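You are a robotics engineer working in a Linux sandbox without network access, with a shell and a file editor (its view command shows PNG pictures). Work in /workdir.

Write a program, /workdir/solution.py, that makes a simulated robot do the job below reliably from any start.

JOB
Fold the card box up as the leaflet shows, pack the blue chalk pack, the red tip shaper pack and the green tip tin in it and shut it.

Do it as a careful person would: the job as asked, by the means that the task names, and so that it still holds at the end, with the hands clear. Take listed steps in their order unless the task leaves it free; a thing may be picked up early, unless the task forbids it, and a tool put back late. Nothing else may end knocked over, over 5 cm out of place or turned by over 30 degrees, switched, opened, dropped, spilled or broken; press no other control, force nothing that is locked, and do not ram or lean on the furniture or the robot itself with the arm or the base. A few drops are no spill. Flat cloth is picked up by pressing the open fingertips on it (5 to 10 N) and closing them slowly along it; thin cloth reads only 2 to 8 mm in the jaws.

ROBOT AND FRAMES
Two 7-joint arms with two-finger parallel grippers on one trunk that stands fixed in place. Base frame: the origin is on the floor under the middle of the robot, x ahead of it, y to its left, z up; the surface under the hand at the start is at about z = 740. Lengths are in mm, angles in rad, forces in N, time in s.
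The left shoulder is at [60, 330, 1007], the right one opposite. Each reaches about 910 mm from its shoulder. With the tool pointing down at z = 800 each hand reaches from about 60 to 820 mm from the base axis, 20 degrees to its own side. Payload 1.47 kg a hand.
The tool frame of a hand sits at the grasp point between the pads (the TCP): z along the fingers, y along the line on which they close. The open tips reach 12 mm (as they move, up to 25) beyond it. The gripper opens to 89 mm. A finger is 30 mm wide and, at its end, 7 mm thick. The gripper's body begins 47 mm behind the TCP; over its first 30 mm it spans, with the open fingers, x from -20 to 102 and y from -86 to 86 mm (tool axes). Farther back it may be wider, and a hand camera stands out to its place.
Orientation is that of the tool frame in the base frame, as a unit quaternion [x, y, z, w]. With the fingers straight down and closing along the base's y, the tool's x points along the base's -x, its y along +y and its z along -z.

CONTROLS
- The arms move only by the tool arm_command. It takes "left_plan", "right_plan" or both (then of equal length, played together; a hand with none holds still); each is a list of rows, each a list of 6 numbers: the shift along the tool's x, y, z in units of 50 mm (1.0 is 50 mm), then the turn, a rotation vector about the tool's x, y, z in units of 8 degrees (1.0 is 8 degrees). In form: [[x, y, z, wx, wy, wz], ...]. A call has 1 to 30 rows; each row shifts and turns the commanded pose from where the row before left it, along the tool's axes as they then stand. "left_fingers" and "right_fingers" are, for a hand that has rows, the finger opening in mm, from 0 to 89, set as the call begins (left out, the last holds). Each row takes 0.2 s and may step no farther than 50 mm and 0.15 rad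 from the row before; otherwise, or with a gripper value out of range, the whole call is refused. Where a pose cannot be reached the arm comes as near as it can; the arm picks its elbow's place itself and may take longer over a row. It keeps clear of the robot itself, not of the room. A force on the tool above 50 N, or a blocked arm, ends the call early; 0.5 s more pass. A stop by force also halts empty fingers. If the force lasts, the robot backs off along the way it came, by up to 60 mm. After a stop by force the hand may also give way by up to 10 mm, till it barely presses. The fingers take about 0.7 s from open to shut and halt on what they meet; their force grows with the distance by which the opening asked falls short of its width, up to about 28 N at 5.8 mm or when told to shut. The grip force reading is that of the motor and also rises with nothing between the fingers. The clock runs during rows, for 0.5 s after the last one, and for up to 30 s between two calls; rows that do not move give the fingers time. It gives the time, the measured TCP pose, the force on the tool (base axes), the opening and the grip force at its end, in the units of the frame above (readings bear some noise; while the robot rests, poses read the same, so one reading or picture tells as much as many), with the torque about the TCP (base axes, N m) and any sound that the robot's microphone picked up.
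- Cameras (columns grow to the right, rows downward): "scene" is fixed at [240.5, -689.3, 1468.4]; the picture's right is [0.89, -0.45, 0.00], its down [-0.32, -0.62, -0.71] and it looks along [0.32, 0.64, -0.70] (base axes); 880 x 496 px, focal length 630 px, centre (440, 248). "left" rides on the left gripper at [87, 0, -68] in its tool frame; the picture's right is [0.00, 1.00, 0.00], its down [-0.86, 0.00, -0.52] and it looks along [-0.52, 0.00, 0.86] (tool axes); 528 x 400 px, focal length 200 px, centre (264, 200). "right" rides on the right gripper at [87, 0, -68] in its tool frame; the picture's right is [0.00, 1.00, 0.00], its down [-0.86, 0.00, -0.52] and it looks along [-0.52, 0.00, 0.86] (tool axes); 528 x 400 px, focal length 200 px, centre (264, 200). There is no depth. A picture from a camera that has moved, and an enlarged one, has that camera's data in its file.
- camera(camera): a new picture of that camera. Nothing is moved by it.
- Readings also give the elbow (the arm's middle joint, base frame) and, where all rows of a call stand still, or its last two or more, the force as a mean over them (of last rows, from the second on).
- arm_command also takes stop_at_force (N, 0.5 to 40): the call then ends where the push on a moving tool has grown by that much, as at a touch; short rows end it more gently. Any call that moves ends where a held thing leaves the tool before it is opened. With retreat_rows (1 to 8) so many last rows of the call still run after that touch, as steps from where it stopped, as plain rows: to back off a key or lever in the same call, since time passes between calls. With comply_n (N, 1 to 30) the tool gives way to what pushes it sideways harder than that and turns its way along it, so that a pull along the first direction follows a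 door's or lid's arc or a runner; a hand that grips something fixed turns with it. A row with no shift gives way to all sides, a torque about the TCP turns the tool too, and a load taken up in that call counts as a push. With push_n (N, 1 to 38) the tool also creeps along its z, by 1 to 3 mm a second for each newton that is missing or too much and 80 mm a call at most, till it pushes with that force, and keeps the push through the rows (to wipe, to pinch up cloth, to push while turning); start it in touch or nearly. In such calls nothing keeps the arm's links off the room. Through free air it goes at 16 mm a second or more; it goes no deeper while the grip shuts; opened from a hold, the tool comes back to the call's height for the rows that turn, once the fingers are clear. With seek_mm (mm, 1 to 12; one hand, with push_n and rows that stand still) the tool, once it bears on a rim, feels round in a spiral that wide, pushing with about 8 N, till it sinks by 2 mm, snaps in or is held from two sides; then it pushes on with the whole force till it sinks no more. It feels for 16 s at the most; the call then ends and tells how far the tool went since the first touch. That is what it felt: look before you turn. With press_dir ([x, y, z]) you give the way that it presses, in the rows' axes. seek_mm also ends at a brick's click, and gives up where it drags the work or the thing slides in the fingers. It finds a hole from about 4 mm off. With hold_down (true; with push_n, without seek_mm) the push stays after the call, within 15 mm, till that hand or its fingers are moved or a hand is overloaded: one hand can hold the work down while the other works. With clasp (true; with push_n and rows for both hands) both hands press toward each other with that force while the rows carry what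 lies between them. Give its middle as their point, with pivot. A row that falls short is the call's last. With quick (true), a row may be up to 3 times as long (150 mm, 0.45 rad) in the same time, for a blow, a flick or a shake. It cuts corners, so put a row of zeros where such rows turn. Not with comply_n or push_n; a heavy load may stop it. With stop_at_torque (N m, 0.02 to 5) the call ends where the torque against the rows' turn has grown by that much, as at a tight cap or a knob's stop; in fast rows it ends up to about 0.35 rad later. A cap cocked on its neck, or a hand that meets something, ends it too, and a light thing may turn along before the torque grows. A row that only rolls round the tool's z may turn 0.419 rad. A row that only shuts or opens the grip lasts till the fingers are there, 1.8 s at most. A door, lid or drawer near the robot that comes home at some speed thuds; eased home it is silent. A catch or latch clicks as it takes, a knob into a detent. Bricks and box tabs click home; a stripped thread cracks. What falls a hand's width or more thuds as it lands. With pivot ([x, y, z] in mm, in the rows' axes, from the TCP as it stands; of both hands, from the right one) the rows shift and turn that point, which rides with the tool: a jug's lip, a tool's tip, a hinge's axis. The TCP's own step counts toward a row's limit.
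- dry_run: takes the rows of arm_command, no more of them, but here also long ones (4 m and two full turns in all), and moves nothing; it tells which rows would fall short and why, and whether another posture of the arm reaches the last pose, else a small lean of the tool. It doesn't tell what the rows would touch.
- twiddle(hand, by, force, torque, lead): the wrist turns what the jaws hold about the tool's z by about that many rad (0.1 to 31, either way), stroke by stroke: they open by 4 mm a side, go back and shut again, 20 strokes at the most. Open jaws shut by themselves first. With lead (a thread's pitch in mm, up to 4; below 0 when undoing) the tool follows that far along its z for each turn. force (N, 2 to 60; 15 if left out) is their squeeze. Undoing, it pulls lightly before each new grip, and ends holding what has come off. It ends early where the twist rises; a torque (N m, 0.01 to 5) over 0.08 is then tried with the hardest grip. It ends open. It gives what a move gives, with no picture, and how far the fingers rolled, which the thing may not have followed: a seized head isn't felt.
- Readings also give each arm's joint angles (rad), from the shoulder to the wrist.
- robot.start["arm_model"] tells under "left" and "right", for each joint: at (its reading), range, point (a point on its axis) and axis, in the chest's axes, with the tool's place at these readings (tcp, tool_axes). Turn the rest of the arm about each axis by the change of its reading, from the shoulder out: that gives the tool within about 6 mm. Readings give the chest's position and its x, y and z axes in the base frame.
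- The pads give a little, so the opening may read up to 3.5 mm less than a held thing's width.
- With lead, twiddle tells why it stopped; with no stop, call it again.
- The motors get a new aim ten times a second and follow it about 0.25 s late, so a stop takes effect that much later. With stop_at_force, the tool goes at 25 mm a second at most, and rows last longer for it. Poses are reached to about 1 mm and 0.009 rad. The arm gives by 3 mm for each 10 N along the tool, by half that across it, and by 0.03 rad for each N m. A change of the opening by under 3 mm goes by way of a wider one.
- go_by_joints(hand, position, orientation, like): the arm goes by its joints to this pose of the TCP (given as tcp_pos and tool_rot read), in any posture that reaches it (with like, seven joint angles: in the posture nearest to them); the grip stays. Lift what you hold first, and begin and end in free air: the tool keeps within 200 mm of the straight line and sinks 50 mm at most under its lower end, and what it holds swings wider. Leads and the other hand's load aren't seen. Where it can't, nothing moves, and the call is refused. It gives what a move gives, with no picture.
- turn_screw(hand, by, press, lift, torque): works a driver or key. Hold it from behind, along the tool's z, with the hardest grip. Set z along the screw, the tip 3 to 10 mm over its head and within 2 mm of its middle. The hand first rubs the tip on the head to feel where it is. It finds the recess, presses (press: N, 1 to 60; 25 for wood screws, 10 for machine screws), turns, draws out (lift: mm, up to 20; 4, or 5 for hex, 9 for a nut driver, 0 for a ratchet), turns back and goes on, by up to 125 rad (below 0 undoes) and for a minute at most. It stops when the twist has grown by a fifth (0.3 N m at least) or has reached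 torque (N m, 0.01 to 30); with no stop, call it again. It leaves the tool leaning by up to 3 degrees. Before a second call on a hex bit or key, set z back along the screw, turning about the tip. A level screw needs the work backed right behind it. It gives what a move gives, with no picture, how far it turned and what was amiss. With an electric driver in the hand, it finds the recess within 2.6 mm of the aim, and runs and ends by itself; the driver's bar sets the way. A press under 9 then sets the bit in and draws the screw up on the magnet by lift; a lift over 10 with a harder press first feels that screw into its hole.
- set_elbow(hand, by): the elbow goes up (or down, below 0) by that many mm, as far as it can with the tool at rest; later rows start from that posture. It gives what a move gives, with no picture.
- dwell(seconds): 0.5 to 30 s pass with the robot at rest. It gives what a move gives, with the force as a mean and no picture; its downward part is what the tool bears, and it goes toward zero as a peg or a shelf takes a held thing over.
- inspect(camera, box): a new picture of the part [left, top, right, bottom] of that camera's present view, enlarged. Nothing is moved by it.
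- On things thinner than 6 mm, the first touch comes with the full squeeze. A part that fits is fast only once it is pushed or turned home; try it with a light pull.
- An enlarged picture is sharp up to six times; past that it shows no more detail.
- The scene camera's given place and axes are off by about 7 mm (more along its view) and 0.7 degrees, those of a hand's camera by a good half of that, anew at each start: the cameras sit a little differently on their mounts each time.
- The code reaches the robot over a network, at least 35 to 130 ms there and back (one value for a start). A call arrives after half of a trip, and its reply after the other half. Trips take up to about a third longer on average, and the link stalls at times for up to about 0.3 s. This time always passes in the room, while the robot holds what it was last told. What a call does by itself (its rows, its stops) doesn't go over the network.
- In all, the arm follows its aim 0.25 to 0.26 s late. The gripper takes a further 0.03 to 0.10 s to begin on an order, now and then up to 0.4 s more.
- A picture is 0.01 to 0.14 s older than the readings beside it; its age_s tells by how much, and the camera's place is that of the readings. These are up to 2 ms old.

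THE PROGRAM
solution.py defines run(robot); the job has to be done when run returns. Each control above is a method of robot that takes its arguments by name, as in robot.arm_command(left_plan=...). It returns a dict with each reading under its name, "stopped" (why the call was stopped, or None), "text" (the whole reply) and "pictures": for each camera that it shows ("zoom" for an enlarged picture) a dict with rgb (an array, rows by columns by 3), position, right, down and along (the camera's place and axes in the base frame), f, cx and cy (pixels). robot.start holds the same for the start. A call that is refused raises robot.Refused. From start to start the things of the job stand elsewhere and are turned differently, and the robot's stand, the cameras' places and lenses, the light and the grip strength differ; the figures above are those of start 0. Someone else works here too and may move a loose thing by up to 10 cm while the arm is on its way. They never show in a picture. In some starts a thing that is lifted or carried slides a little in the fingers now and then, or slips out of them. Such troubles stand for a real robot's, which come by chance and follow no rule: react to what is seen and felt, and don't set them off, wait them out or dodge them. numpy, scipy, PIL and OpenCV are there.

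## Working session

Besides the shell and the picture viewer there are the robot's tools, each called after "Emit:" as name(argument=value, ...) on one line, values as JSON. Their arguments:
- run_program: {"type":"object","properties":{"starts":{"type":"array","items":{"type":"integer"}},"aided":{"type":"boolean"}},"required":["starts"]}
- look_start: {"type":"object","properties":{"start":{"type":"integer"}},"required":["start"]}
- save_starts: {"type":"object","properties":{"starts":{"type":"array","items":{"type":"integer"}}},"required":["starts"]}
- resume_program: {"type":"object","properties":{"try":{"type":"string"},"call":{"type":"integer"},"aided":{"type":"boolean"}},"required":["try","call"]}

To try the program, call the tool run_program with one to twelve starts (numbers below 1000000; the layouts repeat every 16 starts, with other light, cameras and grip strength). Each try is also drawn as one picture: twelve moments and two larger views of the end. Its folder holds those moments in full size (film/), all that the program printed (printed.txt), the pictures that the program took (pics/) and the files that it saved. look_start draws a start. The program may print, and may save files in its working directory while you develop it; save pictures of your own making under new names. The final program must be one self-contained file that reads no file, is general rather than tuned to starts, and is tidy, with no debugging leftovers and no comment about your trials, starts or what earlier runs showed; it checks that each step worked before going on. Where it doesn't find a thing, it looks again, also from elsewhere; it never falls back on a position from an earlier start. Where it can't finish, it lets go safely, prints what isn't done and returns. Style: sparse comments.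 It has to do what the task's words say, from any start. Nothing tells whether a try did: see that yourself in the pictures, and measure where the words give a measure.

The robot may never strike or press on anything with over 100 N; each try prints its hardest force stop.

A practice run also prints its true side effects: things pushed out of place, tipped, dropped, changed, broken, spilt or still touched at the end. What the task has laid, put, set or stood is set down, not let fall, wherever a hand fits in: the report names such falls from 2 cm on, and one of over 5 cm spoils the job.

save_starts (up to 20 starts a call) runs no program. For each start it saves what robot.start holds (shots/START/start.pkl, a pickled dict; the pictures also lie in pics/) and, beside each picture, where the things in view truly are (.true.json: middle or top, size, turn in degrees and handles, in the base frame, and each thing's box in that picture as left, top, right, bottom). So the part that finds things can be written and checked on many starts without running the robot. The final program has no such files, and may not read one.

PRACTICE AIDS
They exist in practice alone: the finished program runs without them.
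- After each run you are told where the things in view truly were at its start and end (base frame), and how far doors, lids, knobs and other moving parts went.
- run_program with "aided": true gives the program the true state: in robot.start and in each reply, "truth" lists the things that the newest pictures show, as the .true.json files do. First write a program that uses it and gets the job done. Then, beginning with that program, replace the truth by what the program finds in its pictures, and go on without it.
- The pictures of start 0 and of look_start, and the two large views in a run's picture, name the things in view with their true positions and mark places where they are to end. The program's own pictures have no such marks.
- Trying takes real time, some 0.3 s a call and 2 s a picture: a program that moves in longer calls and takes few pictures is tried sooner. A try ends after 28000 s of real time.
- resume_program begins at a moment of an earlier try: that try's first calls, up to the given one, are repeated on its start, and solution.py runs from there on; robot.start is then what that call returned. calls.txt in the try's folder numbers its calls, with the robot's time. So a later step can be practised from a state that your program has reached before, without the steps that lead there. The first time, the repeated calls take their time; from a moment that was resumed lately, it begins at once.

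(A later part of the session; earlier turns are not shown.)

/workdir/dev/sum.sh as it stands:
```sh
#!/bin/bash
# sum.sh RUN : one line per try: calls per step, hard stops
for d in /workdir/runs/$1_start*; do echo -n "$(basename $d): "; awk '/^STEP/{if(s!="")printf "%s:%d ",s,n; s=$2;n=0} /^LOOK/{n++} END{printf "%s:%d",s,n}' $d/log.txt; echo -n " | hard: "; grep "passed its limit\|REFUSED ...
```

Emit:
run_program(starts=[112,116,118,119,120,121,122,114], aided=true)

```text
start 112: the program ran to its end; ended at 21 s after 17 calls; force stops 0; side effects: none; picture: runs/050_start112/film.png
truly, at the start (base frame, mm): card box middle [521.0, -88.0, 741.0], turned 36.0 degrees; blue chalk pack middle [609.0, 143.0, 752.0], turned 163.0 degrees; card box inside top [520.0, -86.0, 743.0], turned 36.0 degrees; red tip shaper pack middle [686.0, 60.0, 750.0], turned -17.0 degrees; green tip tin middle [413.0, -307.0, 749.0], turned -142.0 degrees; card box left front ear middle [487.0, -224.0, 741.0], turned to -0.0 degrees (shut 90.0, open 0.0); card box inner wall middle [602.0, -199.0, 741.0], turned to 0.0 degrees (shut 90.0, open 0.0); card box wall top middle [588.0, -179.0, 741.0], turned to -0.0 degrees (shut 90.0, open 0.0); card box front wall middle [573.0, -159.0, 741.0], turned to -0.0 degrees (shut 90.0, open 0.0); card box left side middle [434.0, -151.0, 741.0], turned to 0.0 degrees (shut 90.0, open 0.0); screw-on tip middle [536.0, -525.0, 755.0], turned -90.0 degrees; cracked ferrule middle [583.0, -525.0, 759.0], turned -90.0 degrees; card box left back ear middle [382.0, -81.0, 741.0], turned to 0.0 degrees (shut 90.0, open 0.0); tip parts board middle [558.0, -550.0, 747.0], turned -90.0 degrees; card box right front ear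 middle [662.0, -97.0, 741.0], turned to -0.0 degrees (shut 90.0, open 0.0); brass collar middle [536.0, -575.0, 753.0], turned -90.0 degrees
truly, at the end (base frame, mm): card box middle [521.0, -88.0, 741.0], turned 36.0 degrees; blue chalk pack middle [609.0, 143.0, 752.0], turned 163.0 degrees; card box inside top [520.0, -86.0, 743.0], turned 36.0 degrees; red tip shaper pack middle [686.0, 60.0, 750.0], turned -17.0 degrees; green tip tin middle [413.0, -307.0, 749.0], turned -142.0 degrees; card box left side middle [434.0, -151.0, 741.0], turned to 0.0 degrees (shut 90.0, open 0.0); card box right lid wing middle [498.0, 111.0, 741.0], turned to 0.0 degrees (shut 90.0, open 0.0); card box right back ear middle [557.0, 47.0, 741.0], turned to 0.0 degrees (shut 90.0, open 0.0); card box lid middle [420.0, 51.0, 741.0], turned to -0.0 degrees (shut 90.0, open 0.0); card box back wall middle [469.0, -16.0, 741.0], turned to -0.0 degrees (shut 90.0, open 0.0); card box left front ear middle [487.0, -224.0, 741.0], turned to -0.0 degrees (shut 90.0, open 0.0); card box front wall middle [573.0, -159.0, 741.0], turned to -0.0 degrees (shut 90.0, open 0.0); card box wall top middle [588.0, -179.0, 741.0], turned to -0.0 degrees (shut 90.0, open 0.0); card box left back ear middle [382.0, -81.0, 741.0], turned to 0.0 degrees (shut 90.0, open 0.0); card box inner wall middle [602.0, -199.0, 741.0], turned to 0.0 degrees (shut 90.0, open 0.0); card box lid flap middle [374.0, 114.0, 741.0], turned to 0.0 degrees (shut 90.0, open 0.0)
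truly, parts that move: card box left front ear turns from 90 (shut) to 0 (open) degrees: -0 at the start, -0 to -0 on the way, -0 at the end; card box inner wall turns from 90 (shut) to 0 (open) degrees: 0 at the start, 0 to 0 on the way, 0 at the end; card box wall top turns from 90 (shut) to 0 (open) degrees: -0 at the start, -0 to -0 on the way, -0 at the end; card box front wall turns from 90 (shut) to 0 (open) degrees: -0 at the start, -0 to -0 on the way, -0 at the end; card box left side turns from 90 (shut) to 0 (open) degrees: 0 at the start, 0 to 0 on the way, 0 at the end; card box left back ear turns from 90 (shut) to 0 (open) degrees: 0 at the start, 0 to 0 on the way, 0 at the end; card box right front ear turns from 90 (shut) to 0 (open) degrees: -0 at the start, -0 to -0 on the way, -0 at the end; card box right lid wing turns from 90 (shut) to 0 (open) degrees: 0 at the start, 0 to 0 on the way, 0 at the end
FAILED 0 find the blank and the things a hand could not get to its place call 13
end step 0 calls 17 t 21s real 34s

start 116: the program ran to its end; ended at 832 s after 416 calls; force stops 0; side effects: none; picture: runs/050_start116/film.png
truly, at the start (base frame, mm): card box middle [588.0, -26.0, 741.0], turned -106.0 degrees; blue chalk pack middle [526.0, 196.0, 752.0], turned -123.0 degrees; card box inside top [589.0, -26.0, 743.0], turned -106.0 degrees; red tip shaper pack middle [708.0, 161.0, 750.0], turned 142.0 degrees; green tip tin middle [647.0, -239.0, 749.0], turned 161.0 degrees; card box left front ear middle [531.0, 103.0, 741.0], turned to -0.0 degrees (shut 90.0, open 0.0); card box right front ear middle [471.0, -104.0, 741.0], turned to -0.0 degrees (shut 90.0, open 0.0); card box inner wall middle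 [455.0, 13.0, 741.0], turned to 0.0 degrees (shut 90.0, open 0.0); card box wall top middle [479.0, 6.0, 741.0], turned to -0.0 degrees (shut 90.0, open 0.0); card box front wall middle [503.0, -1.0, 741.0], turned to -0.0 degrees (shut 90.0, open 0.0); card box right side middle [557.0, -130.0, 741.0], turned to 0.0 degrees (shut 90.0, open 0.0); card box left side middle [618.0, 78.0, 741.0], turned to 0.0 degrees (shut 90.0, open 0.0); card box right back ear middle [641.0, -154.0, 741.0], turned to 0.0 degrees (shut 90.0, open 0.0); card box left back ear middle [702.0, 53.0, 741.0], turned to 0.0 degrees (shut 90.0, open 0.0); card box back wall middle [672.0, -51.0, 741.0], turned to -0.0 degrees (shut 90.0, open 0.0); card box right lid wing middle [727.0, -169.0, 741.0], turned to 0.0 degrees (shut 90.0, open 0.0)
truly, at the end (base frame, mm): card box middle [478.0, -1.0, 741.0], turned -87.0 degrees; card box inside top [480.0, -1.0, 743.0], turned -87.0 degrees; card box right lid wing middle [486.0, -79.0, 769.0], turned to 102.9 degrees (shut 90.0, open 0.0); card box left lid wing middle [479.0, 77.0, 769.0], turned to 103.2 degrees (shut 90.0, open 0.0); card box right side middle [482.0, -87.0, 763.0], turned to 91.3 degrees (shut 90.0, open 0.0); card box left side middle [474.0, 85.0, 763.0], turned to 90.0 degrees (shut 90.0, open 0.0); card box lid middle [485.0, -1.0, 785.0], turned to 92.8 degrees (shut 90.0, open 0.0); card box back wall middle [545.0, 2.0, 763.0], turned to 87.1 degrees (shut 90.0, open 0.0); card box wall top middle [414.0, -4.0, 785.0], turned to 81.7 degrees (shut 90.0, open 0.0); card box lid flap middle [423.0, -4.0, 767.0], turned to 86.6 degrees (shut 90.0, open 0.0); card box inner wall middle [418.0, -4.0, 764.0],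 turned to 97.2 degrees (shut 90.0, open 0.0); card box front wall middle [411.0, -4.0, 763.0], turned to 89.4 degrees (shut 90.0, open 0.0); screw-on tip middle [586.0, -475.0, 755.0], turned -90.0 degrees; cracked ferrule middle [633.0, -475.0, 759.0], turned -90.0 degrees; tip parts board middle [608.0, -500.0, 747.0], turned -90.0 degrees; brass collar middle [586.0, -525.0, 753.0], turned -90.0 degrees
truly, parts that move: card box left front ear turns from 90 (shut) to 0 (open) degrees: -0 at the start, -78.9 to 146.1 on the way, 89.5 at the end; card box right front ear turns from 90 (shut) to 0 (open) degrees: -0 at the start, -78.9 to 149.6 on the way, 89.6 at the end; card box inner wall turns from 90 (shut) to 0 (open) degrees: 0 at the start, 0 to 112.7 on the way, 97.2 at the end; card box wall top turns from 90 (shut) to 0 (open) degrees: -0 at the start, -0 to 98.8 on the way, 81.7 at the end; card box front wall turns from 90 (shut) to 0 (open) degrees: -0 at the start, -0.2 to 90.8 on the way, 89.4 at the end; card box right side turns from 90 (shut) to 0 (open) degrees: 0 at the start, -0.1 to 160.7 on the way, 91.3 at the end; card box left side turns from 90 (shut) to 0 (open) degrees: 0 at the start, 0 to 160.8 on the way, 90 at the end; card box right back ear turns from 90 (shut) to 0 (open) degrees: 0 at the start, -78.9 to 151.9 on the way, 89.4 at the end
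end step 10 calls 416 t 832s real 1301s

start 118: the program ran to its end; ended at 852 s after 417 calls; force stops 0; side effects: none; picture: runs/050_start118/film.png
truly, at the start (base frame, mm): card box middle [566.0, -58.0, 741.0], turned -103.0 degrees; blue chalk pack middle [668.0, 206.0, 752.0], turned -4.0 degrees; card box inside top [568.0, -58.0, 743.0], turned -103.0 degrees; red tip shaper pack middle [778.0, 88.0, 750.0], turned 54.0 degrees; green tip tin middle [532.0, -228.0, 749.0], turned -62.0 degrees; card box left front ear middle [503.0, 68.0, 741.0], turned to -0.0 degrees (shut 90.0, open 0.0); card box right front ear middle [454.0, -142.0, 741.0], turned to -0.0 degrees (shut 90.0, open 0.0); card box inner wall middle [432.0, -26.0, 741.0], turned to 0.0 degrees (shut 90.0, open 0.0); card box left side middle [591.0, 47.0, 741.0], turned to 0.0 degrees (shut 90.0, open 0.0); card box wall top middle [456.0, -32.0, 741.0], turned to -0.0 degrees (shut 90.0, open 0.0); card box right side middle [542.0, -163.0, 741.0], turned to 0.0 degrees (shut 90.0, open 0.0); card box front wall middle [480.0, -38.0, 741.0], turned to -0.0 degrees (shut 90.0, open 0.0); card box right back ear middle [627.0, -183.0, 741.0], turned to 0.0 degrees (shut 90.0, open 0.0); card box left back ear middle [677.0, 27.0, 741.0], turned to 0.0 degrees (shut 90.0, open 0.0); card box back wall middle [652.0, -78.0, 741.0], turned to -0.0 degrees (shut 90.0, open 0.0); card box right lid wing middle [713.0, -193.0, 741.0], turned to 0.0 degrees (shut 90.0, open 0.0)
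truly, at the end (base frame, mm): card box right lid wing middle [480.0, -72.0, 773.0], turned to 103.0 degrees (shut 90.0, open 0.0); card box left lid wing middle [477.0, 84.0, 773.0], turned to 103.3 degrees (shut 90.0, open 0.0); card box right side middle [476.0, -80.0, 763.0], turned to 90.9 degrees (shut 90.0, open 0.0); card box left side middle [473.0, 92.0, 763.0], turned to 91.2 degrees (shut 90.0, open 0.0); card box lid middle [482.0, 6.0, 788.0], turned to 89.8 degrees (shut 90.0, open 0.0); card box back wall middle [543.0, 7.0, 763.0], turned to 86.8 degrees (shut 90.0, open 0.0); card box wall top middle [411.0, 5.0, 785.0], turned to 81.8 degrees (shut 90.0, open 0.0); card box lid flap middle [420.0, 5.0, 775.0], turned to 88.8 degrees (shut 90.0, open 0.0); card box inner wall middle [415.0, 5.0, 764.0], turned to 97.1 degrees (shut 90.0, open 0.0); card box front wall middle [408.0, 5.0, 763.0], turned to 89.4 degrees (shut 90.0, open 0.0); tip parts board middle [608.0, -550.0, 747.0], turned -90.0 degrees
truly, parts that move: card box left front ear turns from 90 (shut) to 0 (open) degrees: -0 at the start, -78.9 to 149.8 on the way, 89.6 at the end; card box right front ear turns from 90 (shut) to 0 (open) degrees: -0 at the start, -78.9 to 148.7 on the way, 89.6 at the end; card box inner wall turns from 90 (shut) to 0 (open) degrees: 0 at the start, 0 to 113.7 on the way, 97.1 at the end; card box left side turns from 90 (shut) to 0 (open) degrees: 0 at the start, 0 to 160.7 on the way, 91.2 at the end; card box wall top turns from 90 (shut) to 0 (open) degrees: -0 at the start, -0 to 99.1 on the way, 81.8 at the end; card box right side turns from 90 (shut) to 0 (open) degrees: 0 at the start, 0 to 160.8 on the way, 90.9 at the end; card box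 front wall turns from 90 (shut) to 0 (open) degrees: -0 at the start, -0.3 to 90.7 on the way, 89.4 at the end; card box right back ear turns from 90 (shut) to 0 (open) degrees: 0 at the start, -78.9 to 145.8 on the way, 89.4 at the end
end step 10 calls 417 t 852s real 1340s

start 119: the program ran to its end; ended at 830 s after 412 calls; force stops 0; side effects: none; picture: runs/050_start119/film.png
truly, at the start (base frame, mm): card box middle [427.0, -62.0, 741.0], turned -92.0 degrees; blue chalk pack middle [393.0, 121.0, 752.0], turned -178.0 degrees; card box inside top [429.0, -62.0, 743.0], turned -92.0 degrees; red tip shaper pack middle [639.0, 150.0, 750.0], turned -134.0 degrees; green tip tin middle [407.0, -271.0, 749.0], turned 95.0 degrees; card box right side middle [424.0, -170.0, 741.0], turned to 0.0 degrees (shut 90.0, open 0.0); card box right front ear middle [334.0, -167.0, 741.0], turned to -0.0 degrees (shut 90.0, open 0.0); card box left side middle [430.0, 47.0, 741.0], turned to 0.0 degrees (shut 90.0, open 0.0); card box right back ear middle [512.0, -172.0, 741.0], turned to 0.0 degrees (shut 90.0, open 0.0); card box left back ear middle [518.0, 44.0, 741.0], turned to 0.0 degrees (shut 90.0, open 0.0); card box left front ear middle [340.0, 49.0, 741.0], turned to -0.0 degrees (shut 90.0, open 0.0); card box front wall middle [339.0, -59.0, 741.0], turned to -0.0 degrees (shut 90.0, open 0.0); card box back wall middle [515.0, -64.0, 741.0], turned to -0.0 degrees (shut 90.0, open 0.0); card box wall top middle [314.0, -58.0, 741.0], turned to -0.0 degrees (shut 90.0, open 0.0); card box right lid wing middle [598.0, -165.0, 741.0], turned to 0.0 degrees (shut 90.0, open 0.0); card box inner wall middle [290.0, -57.0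, 741.0], turned to -0.0 degrees (shut 90.0, open 0.0)
truly, at the end (base frame, mm): card box middle [452.0, -12.0, 741.0], turned -91.0 degrees; card box left lid wing middle [458.0, 66.0, 771.0], turned to 103.3 degrees (shut 90.0, open 0.0); card box right lid wing middle [455.0, -91.0, 771.0], turned to 99.1 degrees (shut 90.0, open 0.0); card box left side middle [454.0, 74.0, 763.0], turned to 90.6 degrees (shut 90.0, open 0.0); card box right side middle [451.0, -98.0, 763.0], turned to 91.1 degrees (shut 90.0, open 0.0); card box lid middle [460.0, -12.0, 787.0], turned to 91.0 degrees (shut 90.0, open 0.0); card box back wall middle [520.0, -13.0, 763.0], turned to 86.9 degrees (shut 90.0, open 0.0); card box wall top middle [389.0, -11.0, 785.0], turned to 81.3 degrees (shut 90.0, open 0.0); card box lid flap middle [397.0, -11.0, 772.0], turned to 88.0 degrees (shut 90.0, open 0.0); card box inner wall middle [393.0, -11.0, 764.0], turned to 97.7 degrees (shut 90.0, open 0.0); card box front wall middle [386.0, -11.0, 763.0], turned to 89.4 degrees (shut 90.0, open 0.0); cracked ferrule middle [533.0, -525.0, 759.0], turned -90.0 degrees; screw-on tip middle [486.0, -525.0, 755.0], turned -90.0 degrees; tip parts board middle [508.0, -550.0, 747.0], turned -90.0 degrees; box leaflet middle [894.0, -78.0, 873.0], turned -90.0 degrees; brass collar middle [486.0, -575.0, 753.0], turned -90.0 degrees
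truly, parts that move: card box right side turns from 90 (shut) to 0 (open) degrees: 0 at the start, 0 to 160.7 on the way, 91.1 at the end; card box right front ear turns from 90 (shut) to 0 (open) degrees: -0 at the start, -78.8 to 148.7 on the way, 89.6 at the end; card box left side turns from 90 (shut) to 0 (open) degrees: 0 at the start, 0 to 160.8 on the way, 90.6 at the end; card box right back ear turns from 90 (shut) to 0 (open) degrees: 0 at the start, -78.7 to 151.3 on the way, 89.4 at the end; card box left back ear turns from 90 (shut) to 0 (open) degrees: 0 at the start, -78.9 to 149.5 on the way, 89.4 at the end; card box left front ear turns from 90 (shut) to 0 (open) degrees: -0 at the start, -78.9 to 147.7 on the way, 89.6 at the end; card box front wall turns from 90 (shut) to 0 (open) degrees: -0 at the start, -0.1 to 90.7 on the way, 89.4 at the end; card box back wall turns from 90 (shut) to 0 (open) degrees: -0 at the start, -1.3 to 90.7 on the way, 86.9 at the end
end step 10 calls 412 t 830s real 1293s

start 120: the program ran to its end; ended at 819 s after 404 calls; force stops 0; side effects: none; picture: runs/050_start120/film.png
truly, at the start (base frame, mm): card box middle [474.0, 46.0, 741.0], turned -106.0 degrees; blue chalk pack middle [541.0, 319.0, 752.0], turned 165.0 degrees; card box inside top [476.0, 46.0, 743.0], turned -106.0 degrees; red tip shaper pack middle [666.0, 177.0, 750.0], turned -167.0 degrees; green tip tin middle [542.0, -169.0, 749.0], turned 100.0 degrees; card box right side middle [443.0, -57.0, 741.0], turned to 0.0 degrees (shut 90.0, open 0.0); card box right back ear middle [528.0, -82.0, 741.0], turned to 0.0 degrees (shut 90.0, open 0.0); card box right front ear middle [357.0, -32.0,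 741.0], turned to -0.0 degrees (shut 90.0, open 0.0); card box back wall middle [559.0, 21.0, 741.0], turned to -0.0 degrees (shut 90.0, open 0.0); card box left front ear middle [418.0, 176.0, 741.0], turned to -0.0 degrees (shut 90.0, open 0.0); card box right lid wing middle [613.0, -97.0, 741.0], turned to 0.0 degrees (shut 90.0, open 0.0); card box front wall middle [389.0, 71.0, 741.0], turned to -0.0 degrees (shut 90.0, open 0.0); card box left side middle [505.0, 150.0, 741.0], turned to 0.0 degrees (shut 90.0, open 0.0); card box wall top middle [366.0, 78.0, 741.0], turned to -0.0 degrees (shut 90.0, open 0.0); card box lid middle [638.0, -2.0, 741.0], turned to -0.0 degrees (shut 90.0, open 0.0); card box inner wall middle [342.0, 85.0, 741.0], turned to 0.0 degrees (shut 90.0, open 0.0)
truly, at the end (base frame, mm): card box middle [453.0, -22.0, 741.0], turned -91.0 degrees; card box left lid wing middle [459.0, 57.0, 772.0], turned to 103.2 degrees (shut 90.0, open 0.0); card box right lid wing middle [456.0, -100.0, 771.0], turned to 101.3 degrees (shut 90.0, open 0.0); card box left side middle [455.0, 65.0, 763.0], turned to 90.1 degrees (shut 90.0, open 0.0); card box right side middle [451.0, -107.0, 763.0], turned to 91.6 degrees (shut 90.0, open 0.0); card box left back ear middle [518.0, 39.0, 763.0], turned to 89.3 degrees (shut 90.0, open 0.0); cracked ferrule middle [533.0, -375.0, 759.0], turned -90.0 degrees; screw-on tip middle [486.0, -375.0, 755.0], turned -90.0 degrees; card box lid middle [461.0, -22.0, 787.0], turned to 90.7 degrees (shut 90.0, open 0.0); card box back wall middle [521.0, -23.0, 763.0], turned to 86.9 degrees (shut 90.0, open 0.0); tip parts board middle [508.0, -400.0, 747.0], turned -90.0 degrees; card box wall top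 middle [390.0, -20.0, 785.0], turned to 82.7 degrees (shut 90.0, open 0.0); card box lid flap middle [398.0, -20.0, 772.0], turned to 88.2 degrees (shut 90.0, open 0.0); new ferrule middle [533.0, -425.0, 759.0], turned -90.0 degrees; card box inner wall middle [394.0, -20.0, 764.0], turned to 96.3 degrees (shut 90.0, open 0.0); brass collar middle [486.0, -425.0, 753.0], turned -90.0 degrees
truly, parts that move: card box right side turns from 90 (shut) to 0 (open) degrees: 0 at the start, -0.1 to 160.9 on the way, 91.6 at the end; card box right back ear turns from 90 (shut) to 0 (open) degrees: 0 at the start, -78.9 to 153.9 on the way, 89.4 at the end; card box right front ear turns from 90 (shut) to 0 (open) degrees: -0 at the start, -78.9 to 149.3 on the way, 89.6 at the end; card box back wall turns from 90 (shut) to 0 (open) degrees: -0 at the start, -1.2 to 90.6 on the way, 86.9 at the end; card box left front ear turns from 90 (shut) to 0 (open) degrees: -0 at the start, -78.9 to 146.9 on the way, 89.5 at the end; card box right lid wing turns from 90 (shut) to 0 (open) degrees: 0 at the start, 0 to 172 on the way, 101.3 at the end; card box front wall turns from 90 (shut) to 0 (open) degrees: -0 at the start, -0.4 to 90.8 on the way, 89.4 at the end; card box left side turns from 90 (shut) to 0 (open) degrees: 0 at the start, 0 to 160.8 on the way, 90.1 at the end
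end step 10 calls 404 t 818s real 1290s

start 121: the program ran to its end; ended at 22 s after 17 calls; force stops 0; side effects: none; picture: runs/050_start121/film.png
truly, at the start (base frame, mm): card box middle [473.0, -139.0, 741.0], turned 29.0 degrees; blue chalk pack middle [628.0, 120.0, 752.0], turned 89.0 degrees; card box inside top [472.0, -138.0, 743.0], turned 29.0 degrees; red tip shaper pack middle [636.0, 235.0, 750.0], turned -56.0 degrees; green tip tin middle [563.0, -385.0, 749.0], turned -93.0 degrees; card box left front ear middle [423.0, -270.0, 741.0], turned to -0.0 degrees (shut 90.0, open 0.0); card box front wall middle [516.0, -216.0, 741.0], turned to -0.0 degrees (shut 90.0, open 0.0); card box wall top middle [528.0, -238.0, 741.0], turned to -0.0 degrees (shut 90.0, open 0.0); card box inner wall middle [540.0, -259.0, 741.0], turned to 0.0 degrees (shut 90.0, open 0.0); card box left side middle [379.0, -192.0, 741.0], turned to 0.0 degrees (shut 90.0, open 0.0); card box right front ear middle [612.0, -166.0, 741.0], turned to -0.0 degrees (shut 90.0, open 0.0); card box left back ear middle [336.0, -115.0, 741.0], turned to 0.0 degrees (shut 90.0, open 0.0); card box back wall middle [430.0, -62.0, 741.0], turned to -0.0 degrees (shut 90.0, open 0.0); card box right side middle [568.0, -87.0, 741.0], turned to 0.0 degrees (shut 90.0, open 0.0); screw-on tip middle [486.0, -475.0, 755.0], turned -90.0 degrees; cracked ferrule middle [533.0, -475.0, 759.0], turned -90.0 degrees
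truly, at the end (base frame, mm): card box middle [473.0, -139.0, 741.0], turned 29.0 degrees; blue chalk pack middle [628.0, 120.0, 752.0], turned 89.0 degrees; card box inside top [472.0, -138.0, 743.0], turned 29.0 degrees; red tip shaper pack middle [636.0, 235.0, 750.0], turned -56.0 degrees; green tip tin middle [563.0, -385.0, 749.0], turned -93.0 degrees; card box right lid wing middle [474.0, 61.0, 741.0], turned to 0.0 degrees (shut 90.0, open 0.0); card box lid middle [390.0, 11.0, 741.0], turned to -0.0 degrees (shut 90.0, open 0.0); card box left side middle [379.0, -192.0, 741.0], turned to 0.0 degrees (shut 90.0, open 0.0); card box right back ear middle [525.0, -10.0, 741.0], turned to 0.0 degrees (shut 90.0, open 0.0); card box back wall middle [430.0, -62.0, 741.0], turned to -0.0 degrees (shut 90.0, open 0.0); card box front wall middle [516.0, -216.0, 741.0], turned to -0.0 degrees (shut 90.0, open 0.0); card box left front ear middle [423.0, -270.0, 741.0], turned to -0.0 degrees (shut 90.0, open 0.0); card box wall top middle [528.0, -238.0, 741.0], turned to -0.0 degrees (shut 90.0, open 0.0); card box lid flap middle [352.0, 79.0, 741.0], turned to 0.0 degrees (shut 90.0, open 0.0); card box inner wall middle [540.0, -259.0, 741.0], turned to 0.0 degrees (shut 90.0, open 0.0); card box left back ear middle [336.0, -115.0, 741.0], turned to 0.0 degrees (shut 90.0, open 0.0)
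truly, parts that move: card box left front ear turns from 90 (shut) to 0 (open) degrees: -0 at the start, -0 to -0 on the way, -0 at the end; card box front wall turns from 90 (shut) to 0 (open) degrees: -0 at the start, -0 to -0 on the way, -0 at the end; card box wall top turns from 90 (shut) to 0 (open) degrees: -0 at the start, -0 to -0 on the way, -0 at the end; card box inner wall turns from 90 (shut) to 0 (open) degrees: 0 at the start, 0 to 0 on the way, 0 at the end; card box left side turns from 90 (shut) to 0 (open) degrees: 0 at the start, 0 to 0 on the way, 0 at the end; card box right front ear turns from 90 (shut) to 0 (open) degrees: -0 at the start, -0 to -0 on the way, -0 at the end; card box left back ear turns from 90 (shut) to 0 (open) degrees: 0 at the start, 0 to 0 on the way, 0 at the end; card box back wall turns from 90 (shut) to 0 (open) degrees: -0 at the start, -0 to -0 on the way, -0 at the end
FAILED 0 find the blank and the things a hand could not get to its place call 13
end step 0 calls 17 t 22s real 38s

start 122: the program ran to its end; ended at 850 s after 417 calls; force stops 0; side effects: none; picture: runs/050_start122/film.png
truly, at the start (base frame, mm): card box middle [592.0, -70.0, 741.0], turned -63.0 degrees; blue chalk pack middle [565.0, 193.0, 752.0], turned -69.0 degrees; card box inside top [593.0, -69.0, 743.0], turned -63.0 degrees; red tip shaper pack middle [471.0, 209.0, 750.0], turned -54.0 degrees; green tip tin middle [646.0, -301.0, 749.0], turned 81.0 degrees; card box inner wall middle [469.0, -132.0, 741.0], turned to 0.0 degrees (shut 90.0, open 0.0); card box left back ear middle [622.0, 66.0, 741.0], turned to 0.0 degrees (shut 90.0, open 0.0); card box wall top middle [491.0, -121.0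, 741.0], turned to -0.0 degrees (shut 90.0, open 0.0); card box front wall middle [513.0, -109.0, 741.0], turned to -0.0 degrees (shut 90.0, open 0.0); card box left lid wing middle [703.0, 96.0, 741.0], turned to 0.0 degrees (shut 90.0, open 0.0); card box left side middle [543.0, 27.0, 741.0], turned to 0.0 degrees (shut 90.0, open 0.0); card box right front ear middle [560.0, -207.0, 741.0], turned to -0.0 degrees (shut 90.0, open 0.0); card box left front ear middle [463.0, -14.0, 741.0], turned to -0.0 degrees (shut 90.0, open 0.0); card box right side middle [641.0, -166.0, 741.0], turned to 0.0 degrees (shut 90.0, open 0.0); card box back wall middle [671.0, -30.0, 741.0], turned to -0.0 degrees (shut 90.0, open 0.0); card box lid middle [745.0, 8.0, 741.0], turned to -0.0 degrees (shut 90.0, open 0.0)
truly, at the end (base frame, mm): card box middle [475.0, -20.0, 741.0], turned -88.0 degrees; card box inside top [477.0, -20.0, 743.0], turned -88.0 degrees; card box right lid wing middle [482.0, -100.0, 771.0], turned to 98.9 degrees (shut 90.0, open 0.0); card box left lid wing middle [476.0, 58.0, 771.0], turned to 103.2 degrees (shut 90.0, open 0.0); card box right side middle [478.0, -106.0, 763.0], turned to 91.3 degrees (shut 90.0, open 0.0); card box left side middle [472.0, 65.0, 763.0], turned to 91.4 degrees (shut 90.0, open 0.0); card box right back ear middle [540.0, -80.0, 762.0], turned to 89.4 degrees (shut 90.0, open 0.0); card box lid middle [482.0, -20.0, 787.0], turned to 91.1 degrees (shut 90.0, open 0.0); card box back wall middle [543.0, -18.0, 763.0], turned to 86.9 degrees (shut 90.0, open 0.0); card box wall top middle [411.0, -23.0, 785.0], turned to 81.9 degrees (shut 90.0, open 0.0); card box lid flap middle [420.0, -22.0, 771.0],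 turned to 87.9 degrees (shut 90.0, open 0.0); card box inner wall middle [415.0, -22.0, 764.0], turned to 97.1 degrees (shut 90.0, open 0.0); card box front wall middle [408.0, -23.0, 763.0], turned to 89.4 degrees (shut 90.0, open 0.0); screw-on tip middle [586.0, -475.0, 755.0], turned -90.0 degrees; cracked ferrule middle [633.0, -475.0, 759.0], turned -90.0 degrees; tip parts board middle [608.0, -500.0, 747.0], turned -90.0 degrees
truly, parts that move: card box inner wall turns from 90 (shut) to 0 (open) degrees: 0 at the start, 0 to 110.8 on the way, 97.1 at the end; card box left back ear turns from 90 (shut) to 0 (open) degrees: 0 at the start, -78.9 to 149 on the way, 89.4 at the end; card box wall top turns from 90 (shut) to 0 (open) degrees: -0 at the start, -0 to 98.8 on the way, 81.9 at the end; card box front wall turns from 90 (shut) to 0 (open) degrees: -0 at the start, -0.3 to 90.7 on the way, 89.4 at the end; card box left lid wing turns from 90 (shut) to 0 (open) degrees: 0 at the start, 0 to 172 on the way, 103.2 at the end; card box left side turns from 90 (shut) to 0 (open) degrees: 0 at the start, -0.1 to 160.8 on the way, 91.4 at the end; card box right front ear turns from 90 (shut) to 0 (open) degrees: -0 at the start, -78.9 to 149 on the way, 89.6 at the end; card box left front ear turns from 90 (shut) to 0 (open) degrees: -0 at the start, -78.9 to 149 on the way, 89.6 at the end
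end step 10 calls 417 t 849s real 1288s

start 114: the program ran to its end; ended at 819 s after 431 calls; force stops 0; side effects: none; picture: runs/050_start114/film.png
truly, at the start (base frame, mm): card box middle [566.0, -44.0, 741.0], turned -120.0 degrees; blue chalk pack middle [523.0, 148.0, 752.0], turned -53.0 degrees; card box inside top [567.0, -44.0, 743.0], turned -120.0 degrees; red tip shaper pack middle [529.0, 213.0, 750.0], turned 7.0 degrees; green tip tin middle [506.0, -253.0, 749.0], turned 109.0 degrees; card box right front ear middle [434.0, -92.0, 741.0], turned to -0.0 degrees (shut 90.0, open 0.0); card box right side middle [512.0, -137.0, 741.0], turned to 0.0 degrees (shut 90.0, open 0.0); card box right back ear middle [588.0, -181.0, 741.0], turned to 0.0 degrees (shut 90.0, open 0.0); card box left front ear middle [541.0, 95.0, 741.0], turned to -0.0 degrees (shut 90.0, open 0.0); card box inner wall middle [447.0, 25.0, 741.0], turned to -0.0 degrees (shut 90.0, open 0.0); card box wall top middle [468.0, 13.0, 741.0], turned to -0.0 degrees (shut 90.0, open 0.0); card box front wall middle [489.0, 0.0, 741.0], turned to -0.0 degrees (shut 90.0, open 0.0); card box back wall middle [642.0, -87.0, 741.0], turned to 0.0 degrees (shut 90.0, open 0.0); card box right lid wing middle [668.0, -215.0, 741.0], turned to 0.0 degrees (shut 90.0, open 0.0); card box left side middle [620.0, 50.0, 741.0], turned to 0.0 degrees (shut 90.0, open 0.0); screw-on tip middle [536.0, -475.0, 755.0], turned -90.0 degrees
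truly, at the end (base frame, mm): card box left lid wing middle [458.0, 94.0, 772.0], turned to 103.3 degrees (shut 90.0, open 0.0); card box right lid wing middle [464.0, -63.0, 772.0], turned to 101.5 degrees (shut 90.0, open 0.0); card box left side middle [453.0, 101.0, 763.0], turned to 90.8 degrees (shut 90.0, open 0.0); card box right side middle [460.0, -71.0, 763.0], turned to 90.5 degrees (shut 90.0, open 0.0); card box right back ear middle [523.0, -44.0, 763.0], turned to 89.4 degrees (shut 90.0, open 0.0); card box lid middle [464.0, 15.0, 787.0], turned to 90.4 degrees (shut 90.0, open 0.0); card box back wall middle [524.0, 18.0, 763.0], turned to 86.8 degrees (shut 90.0, open 0.0); card box wall top middle [393.0, 13.0, 785.0], turned to 83.2 degrees (shut 90.0, open 0.0); card box inner wall middle [397.0, 13.0, 764.0], turned to 95.7 degrees (shut 90.0, open 0.0); card box front wall middle [390.0, 13.0, 763.0], turned to 89.3 degrees (shut 90.0, open 0.0); screw-on tip middle [536.0, -475.0, 755.0], turned -90.0 degrees; cracked ferrule middle [583.0, -475.0, 759.0], turned -90.0 degrees; tip parts board middle [558.0, -500.0, 747.0], turned -90.0 degrees; brass collar middle [536.0, -525.0, 753.0], turned -90.0 degrees; box leaflet middle [937.0, -151.0, 873.0], turned -94.0 degrees
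truly, parts that move: card box right front ear turns from 90 (shut) to 0 (open) degrees: -0 at the start, -78.6 to 152.4 on the way, 89.6 at the end; card box right side turns from 90 (shut) to 0 (open) degrees: 0 at the start, 0 to 160.6 on the way, 90.5 at the end; card box right back ear turns from 90 (shut) to 0 (open) degrees: 0 at the start, -78.5 to 152.8 on the way, 89.4 at the end; card box left front ear turns from 90 (shut) to 0 (open) degrees: -0 at the start, -78.9 to 148.6 on the way, 89.6 at the end; card box inner wall turns from 90 (shut) to 0 (open) degrees: -0 at the start, -0 to 112.1 on the way, 95.7 at the end; card box wall top turns from 90 (shut) to 0 (open) degrees: -0 at the start, -0 to 98.4 on the way, 83.2 at the end; card box front wall turns from 90 (shut) to 0 (open) degrees: -0 at the start, -0.2 to 90.8 on the way, 89.3 at the end; card box back wall turns from 90 (shut) to 0 (open) degrees: 0 at the start, -1.2 to 90.7 on the way, 86.8 at the end
end step 10 calls 431 t 818s real 1281s
```

```bash
cd /workdir; cat runs/050_start112/log.txt | cut -c1-330; echo; cat runs/050_start121/log.txt | cut -c1-330; echo; head -16 runs/049_start16/log.txt | cut -c1-200; dev/sum.sh 050
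```

```text
STEP 0 find the blank and the things
1 6s views_from<survey: R(143,489,215) F(-0,-1,-1) w0 L(-56,488,214) F(0,-0,1) w0 |
2 7s views_from<survey: |
5 8s views_from<survey: R(142,489,214) F(-1,-1,0) w0 L(-56,487,214) F(-1,0,0) w0 [left hand out of reach, approached as far as the arm can: row 2 (row 2: joint 7 at its end (1 is at the shoulder); short by 0.0 mm and 0.052 rad)] |
6 9s views_from<survey: R(144,489,216) F(1,-0,0) w0 L(-55,487,214) F(-0,-0,1) w0 [left hand out of reach, approached as far as the arm can: row 1 (row 1: joint 7 at its end (1 is at the shoulder); short by 0.0 mm and 0.122 rad)] |
7 13s views_from<survey: R(140,488,216) F(0,1,0) w0 L(-52,488,216) F(-0,0,0) w0 [right hand out of reach, approached as far as the arm can: row 13 (row 13: joint 7 at its end (1 is at the shoulder); short by 0.0 mm and 0.07 rad)] |
8 14s views_from<survey: |
11 15s views_from<survey: R(140,488,216) F(0,-0,0) w0 L(-53,489,216) F(0,0,-0) w0 [right hand out of reach, approached as far as the arm can: row 1 (row 1: joint 7 at its end (1 is at the shoulder); short by 1.0 mm and 0.122 rad)] |
12 16s views_from<survey: R(140,488,216) F(-0,-0,0) w0 L(-53,489,216) F(-0,0,0) w0 [right hand out of reach, approached as far as the arm can: row 1 (row 1: joint 7 at its end (1 is at the shoulder); short by 1.0 mm and 0.122 rad)] |
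13 17s views_from<survey: R(140,488,216) F(-1,-0,0) w0 L(-52,490,216) F(0,-0,0) w0 [right hand out of reach, approached as far as the arm can: row 1 (row 1: joint 7 at its end (1 is at the shoulder); short by 0.0 mm and 0.122 rad)] |
14 18s withdraw<run: R(140,488,266) F(-0,0,-0) w0 |
15 19s rise<withdraw: R(140,488,266) F(-1,-1,0) w0 |
16 20s withdraw<run: L(-53,489,266) F(0,0,-0) w0 |
17 21s rise<withdraw: L(-53,489,266) F(-0,0,-1) w0 |

STEP 0 find the blank and the things
1 6s views_from<survey: R(181,453,216) F(-1,1,0) w0 L(-20,452,215) F(-0,1,0) w0 |
2 7s views_from<survey: |
5 9s views_from<survey: R(181,452,216) F(-1,-0,-0) w0 L(-20,452,214) F(0,1,0) w0 [left hand out of reach, approached as far as the arm can: row 2 (row 2: joint 7 at its end (1 is at the shoulder); short by 0.0 mm and 0.122 rad)] |
6 10s views_from<survey: R(181,452,216) F(-1,-0,-0) w0 L(-20,451,215) F(1,0,1) w0 [left hand out of reach, approached as far as the arm can: row 1 (row 1: joint 7 at its end (1 is at the shoulder); short by 0.0 mm and 0.122 rad)] |
7 13s views_from<survey: R(175,451,215) F(1,-0,0) w0 L(-15,452,215) F(1,-1,-0) w0 [right hand out of reach, approached as far as the arm can: row 14 (row 14: joint 2, 7 at its end (1 is at the shoulder); short by 1.0 mm and 0.14 rad)] |
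8 14s views_from<survey: |
11 15s views_from<survey: R(175,450,216) F(-1,0,0) w0 L(-15,452,214) F(0,0,-0) w0 [right hand out of reach, approached as far as the arm can: row 1 (row 1: joint 2, 7 at its end (1 is at the shoulder); short by 2.0 mm and 0.105 rad)] |
12 16s views_from<survey: R(175,450,216) F(-1,-0,1) w0 L(-16,453,214) F(0,0,-0) w0 [right hand out of reach, approached as far as the arm can: row 1 (row 1: joint 2, 7 at its end (1 is at the shoulder); short by 1.0 mm and 0.122 rad)] |
13 17s views_from<survey: R(175,450,216) F(-0,-0,0) w0 L(-16,454,215) F(1,-1,0) w0 [right hand out of reach, approached as far as the arm can: row 1 (row 1: joint 2, 7 at its end (1 is at the shoulder); short by 1.0 mm and 0.122 rad)] |
14 18s withdraw<run: R(174,449,267) F(0,0,-0) w0 |
15 19s rise<withdraw: R(174,449,267) F(-1,1,0) w0 |
16 21s withdraw<run: L(-16,453,266) F(-0,-1,0) w0 |
17 22s rise<withdraw: L(-16,453,266) F(0,0,-1) w0 |

STEP 0 find the blank and the things
1 5s views_from<survey: R(145,489,217) F(-1,1,-0) w0 L(-56,491,216) F(-0,-0,-0) w0 |
2 6s views_from<survey: R(144,488,213) F(1,-0,0) w0 L(-55,486,214) F(-0,-0,0) w0 |
3 7s views_from<survey: |
6 14s views_from<survey: R(139,487,213) F(-1,-0,-1) w0 L(-53,485,214) F(0,0,0) w0 |
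7 16s views_from<survey: R(138,489,213) F(1,0,0) w0 L(-52,486,214) F(-0,1,1) w0 |
8 17s views_from<survey: |
11 21s views_from<survey: R(143,497,214) F(0,-0,-0) w0 L(-57,498,215) F(0,1,0) w0 |
12 22s views_from<survey: |
THING 14 red  n=8 (-61,688,74)  err(-1.0,1.5,1)
THING 14 blue n=8 (-144,608,73)  err(-1.5,-1.0,0)
THING 14 gree n=8 (290,416,0)  err(-17.0,3.0,0)
SURVEY edge 348.3893432747979 [-0.3, 0.8, 0.6]
STEP 1 lay the blank out
15 31s rise<pick: R(143,497,214) F(0,0,0) w0 L(-57,498,215) F(1,0,-1) w0 | b(-1,0,-1)
16 34s pick<park: R(324,402,219) F(-0,-1,0) w0 L(-60,689,199) F(-1,1,0) w64 | b(-1,0,-1)
050_start112: 0:0 | hard: 
050_start114: 0:0 1:3 2:2 3:2 4:3 5:1 6:2 7:1 8:3 9:3 10:1 | hard: 
050_start116: 0:0 1:2 2:2 3:2 4:2 5:2 6:2 7:1 8:3 9:5 10:1 | hard: 
050_start118: 0:0 1:2 2:2 3:2 4:2 5:2 6:2 7:1 8:3 9:4 10:1 | hard: 
050_start119: 0:0 1:2 2:2 3:2 4:2 5:2 6:2 7:1 8:2 9:3 10:1 | hard: 
050_start120: 0:0 1:1 2:2 3:2 4:2 5:2 6:2 7:1 8:2 9:4 10:1 | hard: 
050_start121: 0:0 | hard: 
050_start122: 0:0 1:1 2:2 3:2 4:2 5:2 6:2 7:1 8:3 9:5 10:1 | hard: 
```

Emit:
save_starts(starts=[112,121,116,114,128,137,144,153,160,169,200,201,202,203,204,205,206,207,208,209])

```text
shots/112: start.pkl, pics/000_scene.true.json, pics/000_right.true.json, pics/000_left.true.json
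shots/121: start.pkl, pics/000_scene.true.json, pics/000_right.true.json, pics/000_left.true.json
shots/116: start.pkl, pics/000_scene.true.json, pics/000_right.true.json, pics/000_left.true.json
shots/114: start.pkl, pics/000_scene.true.json, pics/000_right.true.json, pics/000_left.true.json
shots/128: start.pkl, pics/000_scene.true.json, pics/000_right.true.json, pics/000_left.true.json
shots/137: start.pkl, pics/000_scene.true.json, pics/000_right.true.json, pics/000_left.true.json
shots/144: start.pkl, pics/000_scene.true.json, pics/000_right.true.json, pics/000_left.true.json
shots/153: start.pkl, pics/000_scene.true.json, pics/000_right.true.json, pics/000_left.true.json
shots/160: start.pkl, pics/000_scene.true.json, pics/000_right.true.json, pics/000_left.true.json
shots/169: start.pkl, pics/000_scene.true.json, pics/000_right.true.json, pics/000_left.true.json
shots/200: start.pkl, pics/000_scene.true.json, pics/000_right.true.json, pics/000_left.true.json
shots/201: start.pkl, pics/000_scene.true.json, pics/000_right.true.json, pics/000_left.true.json
shots/202: start.pkl, pics/000_scene.true.json, pics/000_right.true.json, pics/000_left.true.json
shots/203: start.pkl, pics/000_scene.true.json, pics/000_right.true.json, pics/000_left.true.json
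shots/204: start.pkl, pics/000_scene.true.json, pics/000_right.true.json, pics/000_left.true.json
shots/205: start.pkl, pics/000_scene.true.json, pics/000_right.true.json, pics/000_left.true.json
shots/206: start.pkl, pics/000_scene.true.json, pics/000_right.true.json, pics/000_left.true.json
shots/207: start.pkl, pics/000_scene.true.json, pics/000_right.true.json, pics/000_left.true.json
shots/208: start.pkl, pics/000_scene.true.json, pics/000_right.true.json, pics/000_left.true.json
shots/209: start.pkl, pics/000_scene.true.json, pics/000_right.true.json, pics/000_left.true.json
```

```bash
cd /workdir; python3 - <<'EOF'
import pickle,glob,numpy as np
np.set_printoptions(precision=2,suppress=True,linewidth=200)
for s in sorted(int(x.split('/')[1]) for x in glob.glob('shots/*')):
    d=pickle.load(open(f'shots/{s}/start.pkl','rb'))
    if s in (0,16,112,128,144,160,9,25,121,137,153,169,1,17,209) or 200<=s<=203:
        print(s,s%16,*[f"{h[0]} {np.round(d[h+'_tcp_pos']).astype(int)} {np.array(d[h+'_tool_rot'])} {np.array(d[h+'_joint angles'])}" for h in ('left','right')])
print([ (j['range']) for j in d['arm_model']['left']['joints']] if 'joints' in d['arm_model']['left'] else d['arm_model']['left'])
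EOF
head -c 1500 runs/050_start112/calls.txt
```

```text
0 0 l [ 437  152 1016] [0. 1. 0. 0.] [ 0.69 -0.21 -0.23  2.12 -0.05  1.23 -2.66] r [ 387 -254 1058] [0. 1. 0. 0.] [ 1.29 -0.74 -0.74  2.21 -0.47  1.53 -2.43]
1 1 l [ 463  319 1022] [0. 1. 0. 0.] [ 1.27 -0.56 -1.01  2.12 -0.47  1.36 -2.7 ] r [ 438 -149 1058] [0. 1. 0. 0.] [ 1.51 -0.36 -0.9   1.99 -0.28  1.39 -2.44]
9 9 l [ 444  129 1052] [0. 1. 0. 0.] [ 1.01 -0.18 -0.48  1.96 -0.08  1.34 -2.59] r [ 418 -198 1020] [0. 1. 0. 0.] [ 1.4  -0.54 -0.85  2.2  -0.41  1.34 -2.42]
16 0 l [ 454   92 1018] [0. 1. 0. 0.] [ 0.5  -0.06  0.04  1.96  0.    1.24 -2.6 ] r [ 457 -216  992] [0. 1. 0. 0.] [ 1.65 -0.61 -1.13  2.15 -0.56  1.32 -2.39]
17 1 l [ 401  231 1066] [0. 1. 0. 0.] [ 1.45 -0.72 -0.81  2.13 -0.5   1.55 -2.36] r [ 454  -88 1025] [0. 1. 0. 0.] [ 0.45 -0.05  0.09  1.93  0.01  1.26 -2.6 ]
25 9 l [ 456   77 1029] [0. 1. 0. 0.] [ 0.48 -0.03  0.08  1.9   0.    1.27 -2.58] r [ 480 -281  978] [0. 1. 0. 0.] [ 1.41 -0.45 -1.14  2.16 -0.43  1.21 -2.67]
112 0 l [ 382  569 1068] [0. 1. 0. 0.] [-0.7  -0.27  0.06  2.03  0.02  1.38  2.49] r [ 506 -299  994] [0. 1. 0. 0.] [ 1.44 -0.33 -1.24  2.05 -0.34  1.22 -2.8 ]
121 9 l [482 627 995] [0. 1. 0. 0.] [ 0.09  0.18 -0.76  1.79  0.14  1.22  2.43] r [ 460 -249 1021] [0. 1. 0. 0.] [ 1.61 -0.69 -1.09  2.09 -0.6   1.44 -2.42]
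128 0 l [ 439  146 1025] [0. 1. 0. 0.] [ 0.7  -0.2  -0.23  2.08 -0.05  1.25 -2.65] r [ 409 -218 1065] [0. 1. 0. 0.] [ 1.37 -0.61 -0.79  2.12 -0.42  1.49 -2.42]
137 9 l [ 385   72 1079] [0. 1. 0. 0.] [ 0.81 -0.22 -0.12  1.95 -0.03  1.41 -2.45] r [ 457 -301  997] [0. 1. 0. 0.] [ 1.27 -0.54 -1.    2.2  -0.47  1.29 -2.67]
144 0 l [442 138 997] [0. 1. 0. 0.] [ 0.7  -0.16 -0.22  2.13 -0.04  1.18 -2.65] r [ 417 -201 1079] [0. 1. 0. 0.] [ 1.41 -0.54 -0.8   2.04 -0.38  1.5  -2.43]
153 9 l [ 443  135 1048] [0. 1. 0. 0.] [ 0.86 -0.18 -0.35  1.99 -0.07  1.32 -2.62] r [ 383 -260 1082] [0. 1. 0. 0.] [ 1.29 -0.76 -0.71  2.15 -0.47  1.61 -2.42]
160 0 l [ 431  169 1016] [0. 1. 0. 0.] [ 0.69 -0.26 -0.25  2.16 -0.07  1.23 -2.68] r [ 432 -284 1019] [0. 1. 0. 0.] [ 1.52 -0.87 -1.    2.18 -0.7   1.54 -2.38]
169 9 l [ 440  145 1022] [0. 1. 0. 0.] [ 0.7  -0.19 -0.23  2.08 -0.04  1.25 -2.65] r [ 456 -257  992] [0. 1. 0. 0.] [ 1.63 -0.78 -1.13  2.17 -0.7   1.42 -2.37]
200 8 l [ 483  327 1001] [0. 1. 0. 0.] [ 1.3  -0.47 -1.11  2.11 -0.44  1.28 -2.77] r [ 446 -122 1004] [0. 1. 0. 0.] [ 0.7  -0.13 -0.19  2.07 -0.03  1.2  -2.62]
201 9 l [ 379   97 1072] [0. 1. 0. 0.] [ 0.76 -0.29 -0.11  2.03 -0.03  1.39 -2.48] r [ 381 -262 1082] [0. 1. 0. 0.] [ 1.29 -0.77 -0.71  2.15 -0.47  1.61 -2.42]
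202 10 l [ 441  142 1022] [0. 1. 0. 0.] [ 1.28 -0.25 -0.74  2.07 -0.18  1.26 -2.53] r [ 613 -222  974] [0. 1. 0. 0.] [-0.5   0.44  0.86  1.61 -0.34  1.25 -2.72]
203 11 l [ 421  192 1054] [0. 1. 0. 0.] [ 0.67 -0.33 -0.26  2.11 -0.09  1.35 -2.7 ] r [ 373 -118 1080] [0. 1. 0. 0.] [ 1.07 -0.37 -0.39  2.06 -0.14  1.43 -2.41]
209 1 l [ 396  239 1058] [0. 1. 0. 0.] [ 1.44 -0.77 -0.81  2.17 -0.53  1.56 -2.35] r [ 382  -86 1060] [0. 1. 0. 0.] [ 0.8  -0.26 -0.13  2.04 -0.03  1.36 -2.46]
{'at': [1.43658, -0.76864, -0.81402, 2.17311, -0.52988, 1.55666, -2.34782], 'range': [[-3.05433, 3.05433], [-2.02458, 2.05949], [-3.05433, 3.05433], [-0.05236, 3.15905], [-3.05433, 3.05433], [-1.65806, 3.10669], [-3.05433, 3.05433]], 'point': [[60.0, 330.0, 0.0], [60.0, 330.0, 0.0], [32.7, 531.8, 210.6], [74.0, 511.3, 235.7], [342.7, 293.8, 297.8], [342.7, 293.8, 297.8], [396.0, 239.6, 200.8]], 'axis': [[0.0, 0.0, -1.0], [0.991, 0.1338, 0.0], [0.093, -0.6889, -0.7189], [0.6104, 0.6099, -0.5054], [-0.7009, 0.7131, 0.0139], [0.7132, 0.701, 0.0], [-0.0001, 0.0002, 1.0]], 'slides': [False, False, False, False, False, False, False], 'tcp': [396.0, 239.6, 51.0], 'tool_axes': [[-1.0, 0.0002, -0.0001], [0.0002, 1.0, -0.0002], [0.0001, -0.0002, -1.0]]}
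1 5.9 s arm_command
2 7.0 s dwell
3 7.1 s camera
4 7.2 s camera
5 8.4 s arm_command
6 9.3 s arm_command
7 12.9 s arm_command
8 14.0 s dwell
9 14.1 s camera
10 14.2 s camera
11 15.1 s arm_command
12 15.9 s arm_command
13 16.7 s arm_command
14 18.1 s arm_command
15 18.9 s arm_command
16 20.4 s arm_command
17 21.1 s arm_command
```

```bash
cd /workdir; grep -h "short\|out of reach" runs/04[89]_*/log.txt runs/050_start11[4689]/log.txt runs/050_start12[02]/log.txt | cut -c1-300 | head -20; python3 - <<'EOF'
import pickle,glob,numpy as np
np.set_printoptions(precision=2,suppress=True,linewidth=200)
A=[]
for s in sorted(int(x.split('/')[1]) for x in glob.glob('shots/*')):
    d=pickle.load(open(f'shots/{s}/start.pkl','rb'))
    for h,sg in (('left',1),('right',-1)):
        p=d[h+'_tcp_pos'];J=d[h+'_joint angles'];A.append([s,sg,p[0],p[1]*sg,p[2],*J,*d[h+'_tool_rot']])
A=np.array(A);print(A.min(0));print(A.max(0));print(A[(A[:,11]>0)|(A[:,5]<0.2)|(abs(A[:,13])<.99)])
EOF
```

```text
[  0.    -1.   366.4   70.4  973.2   -1.17  -0.87  -1.72   1.61  -0.73   1.11  -2.93   0.     1.     0.     0.  ]
[ 209.      1.    612.9   627.4  1082.5     2.1     0.46    1.5     2.23    0.36    1.61    2.95    0.      1.      0.      0.  ]
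[[  18.     -1.    549.9   265.4   977.1    -1.17    0.46    1.5     1.9    -0.49    1.25   -2.65    0.      1.      0.      0.  ]
 [  35.      1.    485.3   358.3   979.     -0.86   -0.21    0.74    2.17    0.15    1.13    2.95    0.      1.      0.      0.  ]
 [ 112.      1.    381.7   568.8  1067.8    -0.7    -0.27    0.06    2.03    0.02    1.38    2.49    0.      1.      0.      0.  ]
 [ 121.      1.    482.    627.4   995.2     0.09    0.18   -0.76    1.79    0.14    1.22    2.43    0.      1.      0.      0.  ]
 [ 202.     -1.    612.9   221.6   974.4    -0.5     0.44    0.86    1.61   -0.34    1.25   -2.72    0.      1.      0.      0.  ]
 [ 204.      1.    604.8   272.4   985.6    -0.51    0.32    0.72    1.67   -0.22    1.24   -2.89    0.      1.      0.      0.  ]
 [ 205.      1.    450.5   330.6  1010.     -0.99   -0.47    0.84    2.2     0.36    1.28    2.83    0.      1.      0.      0.  ]]
```

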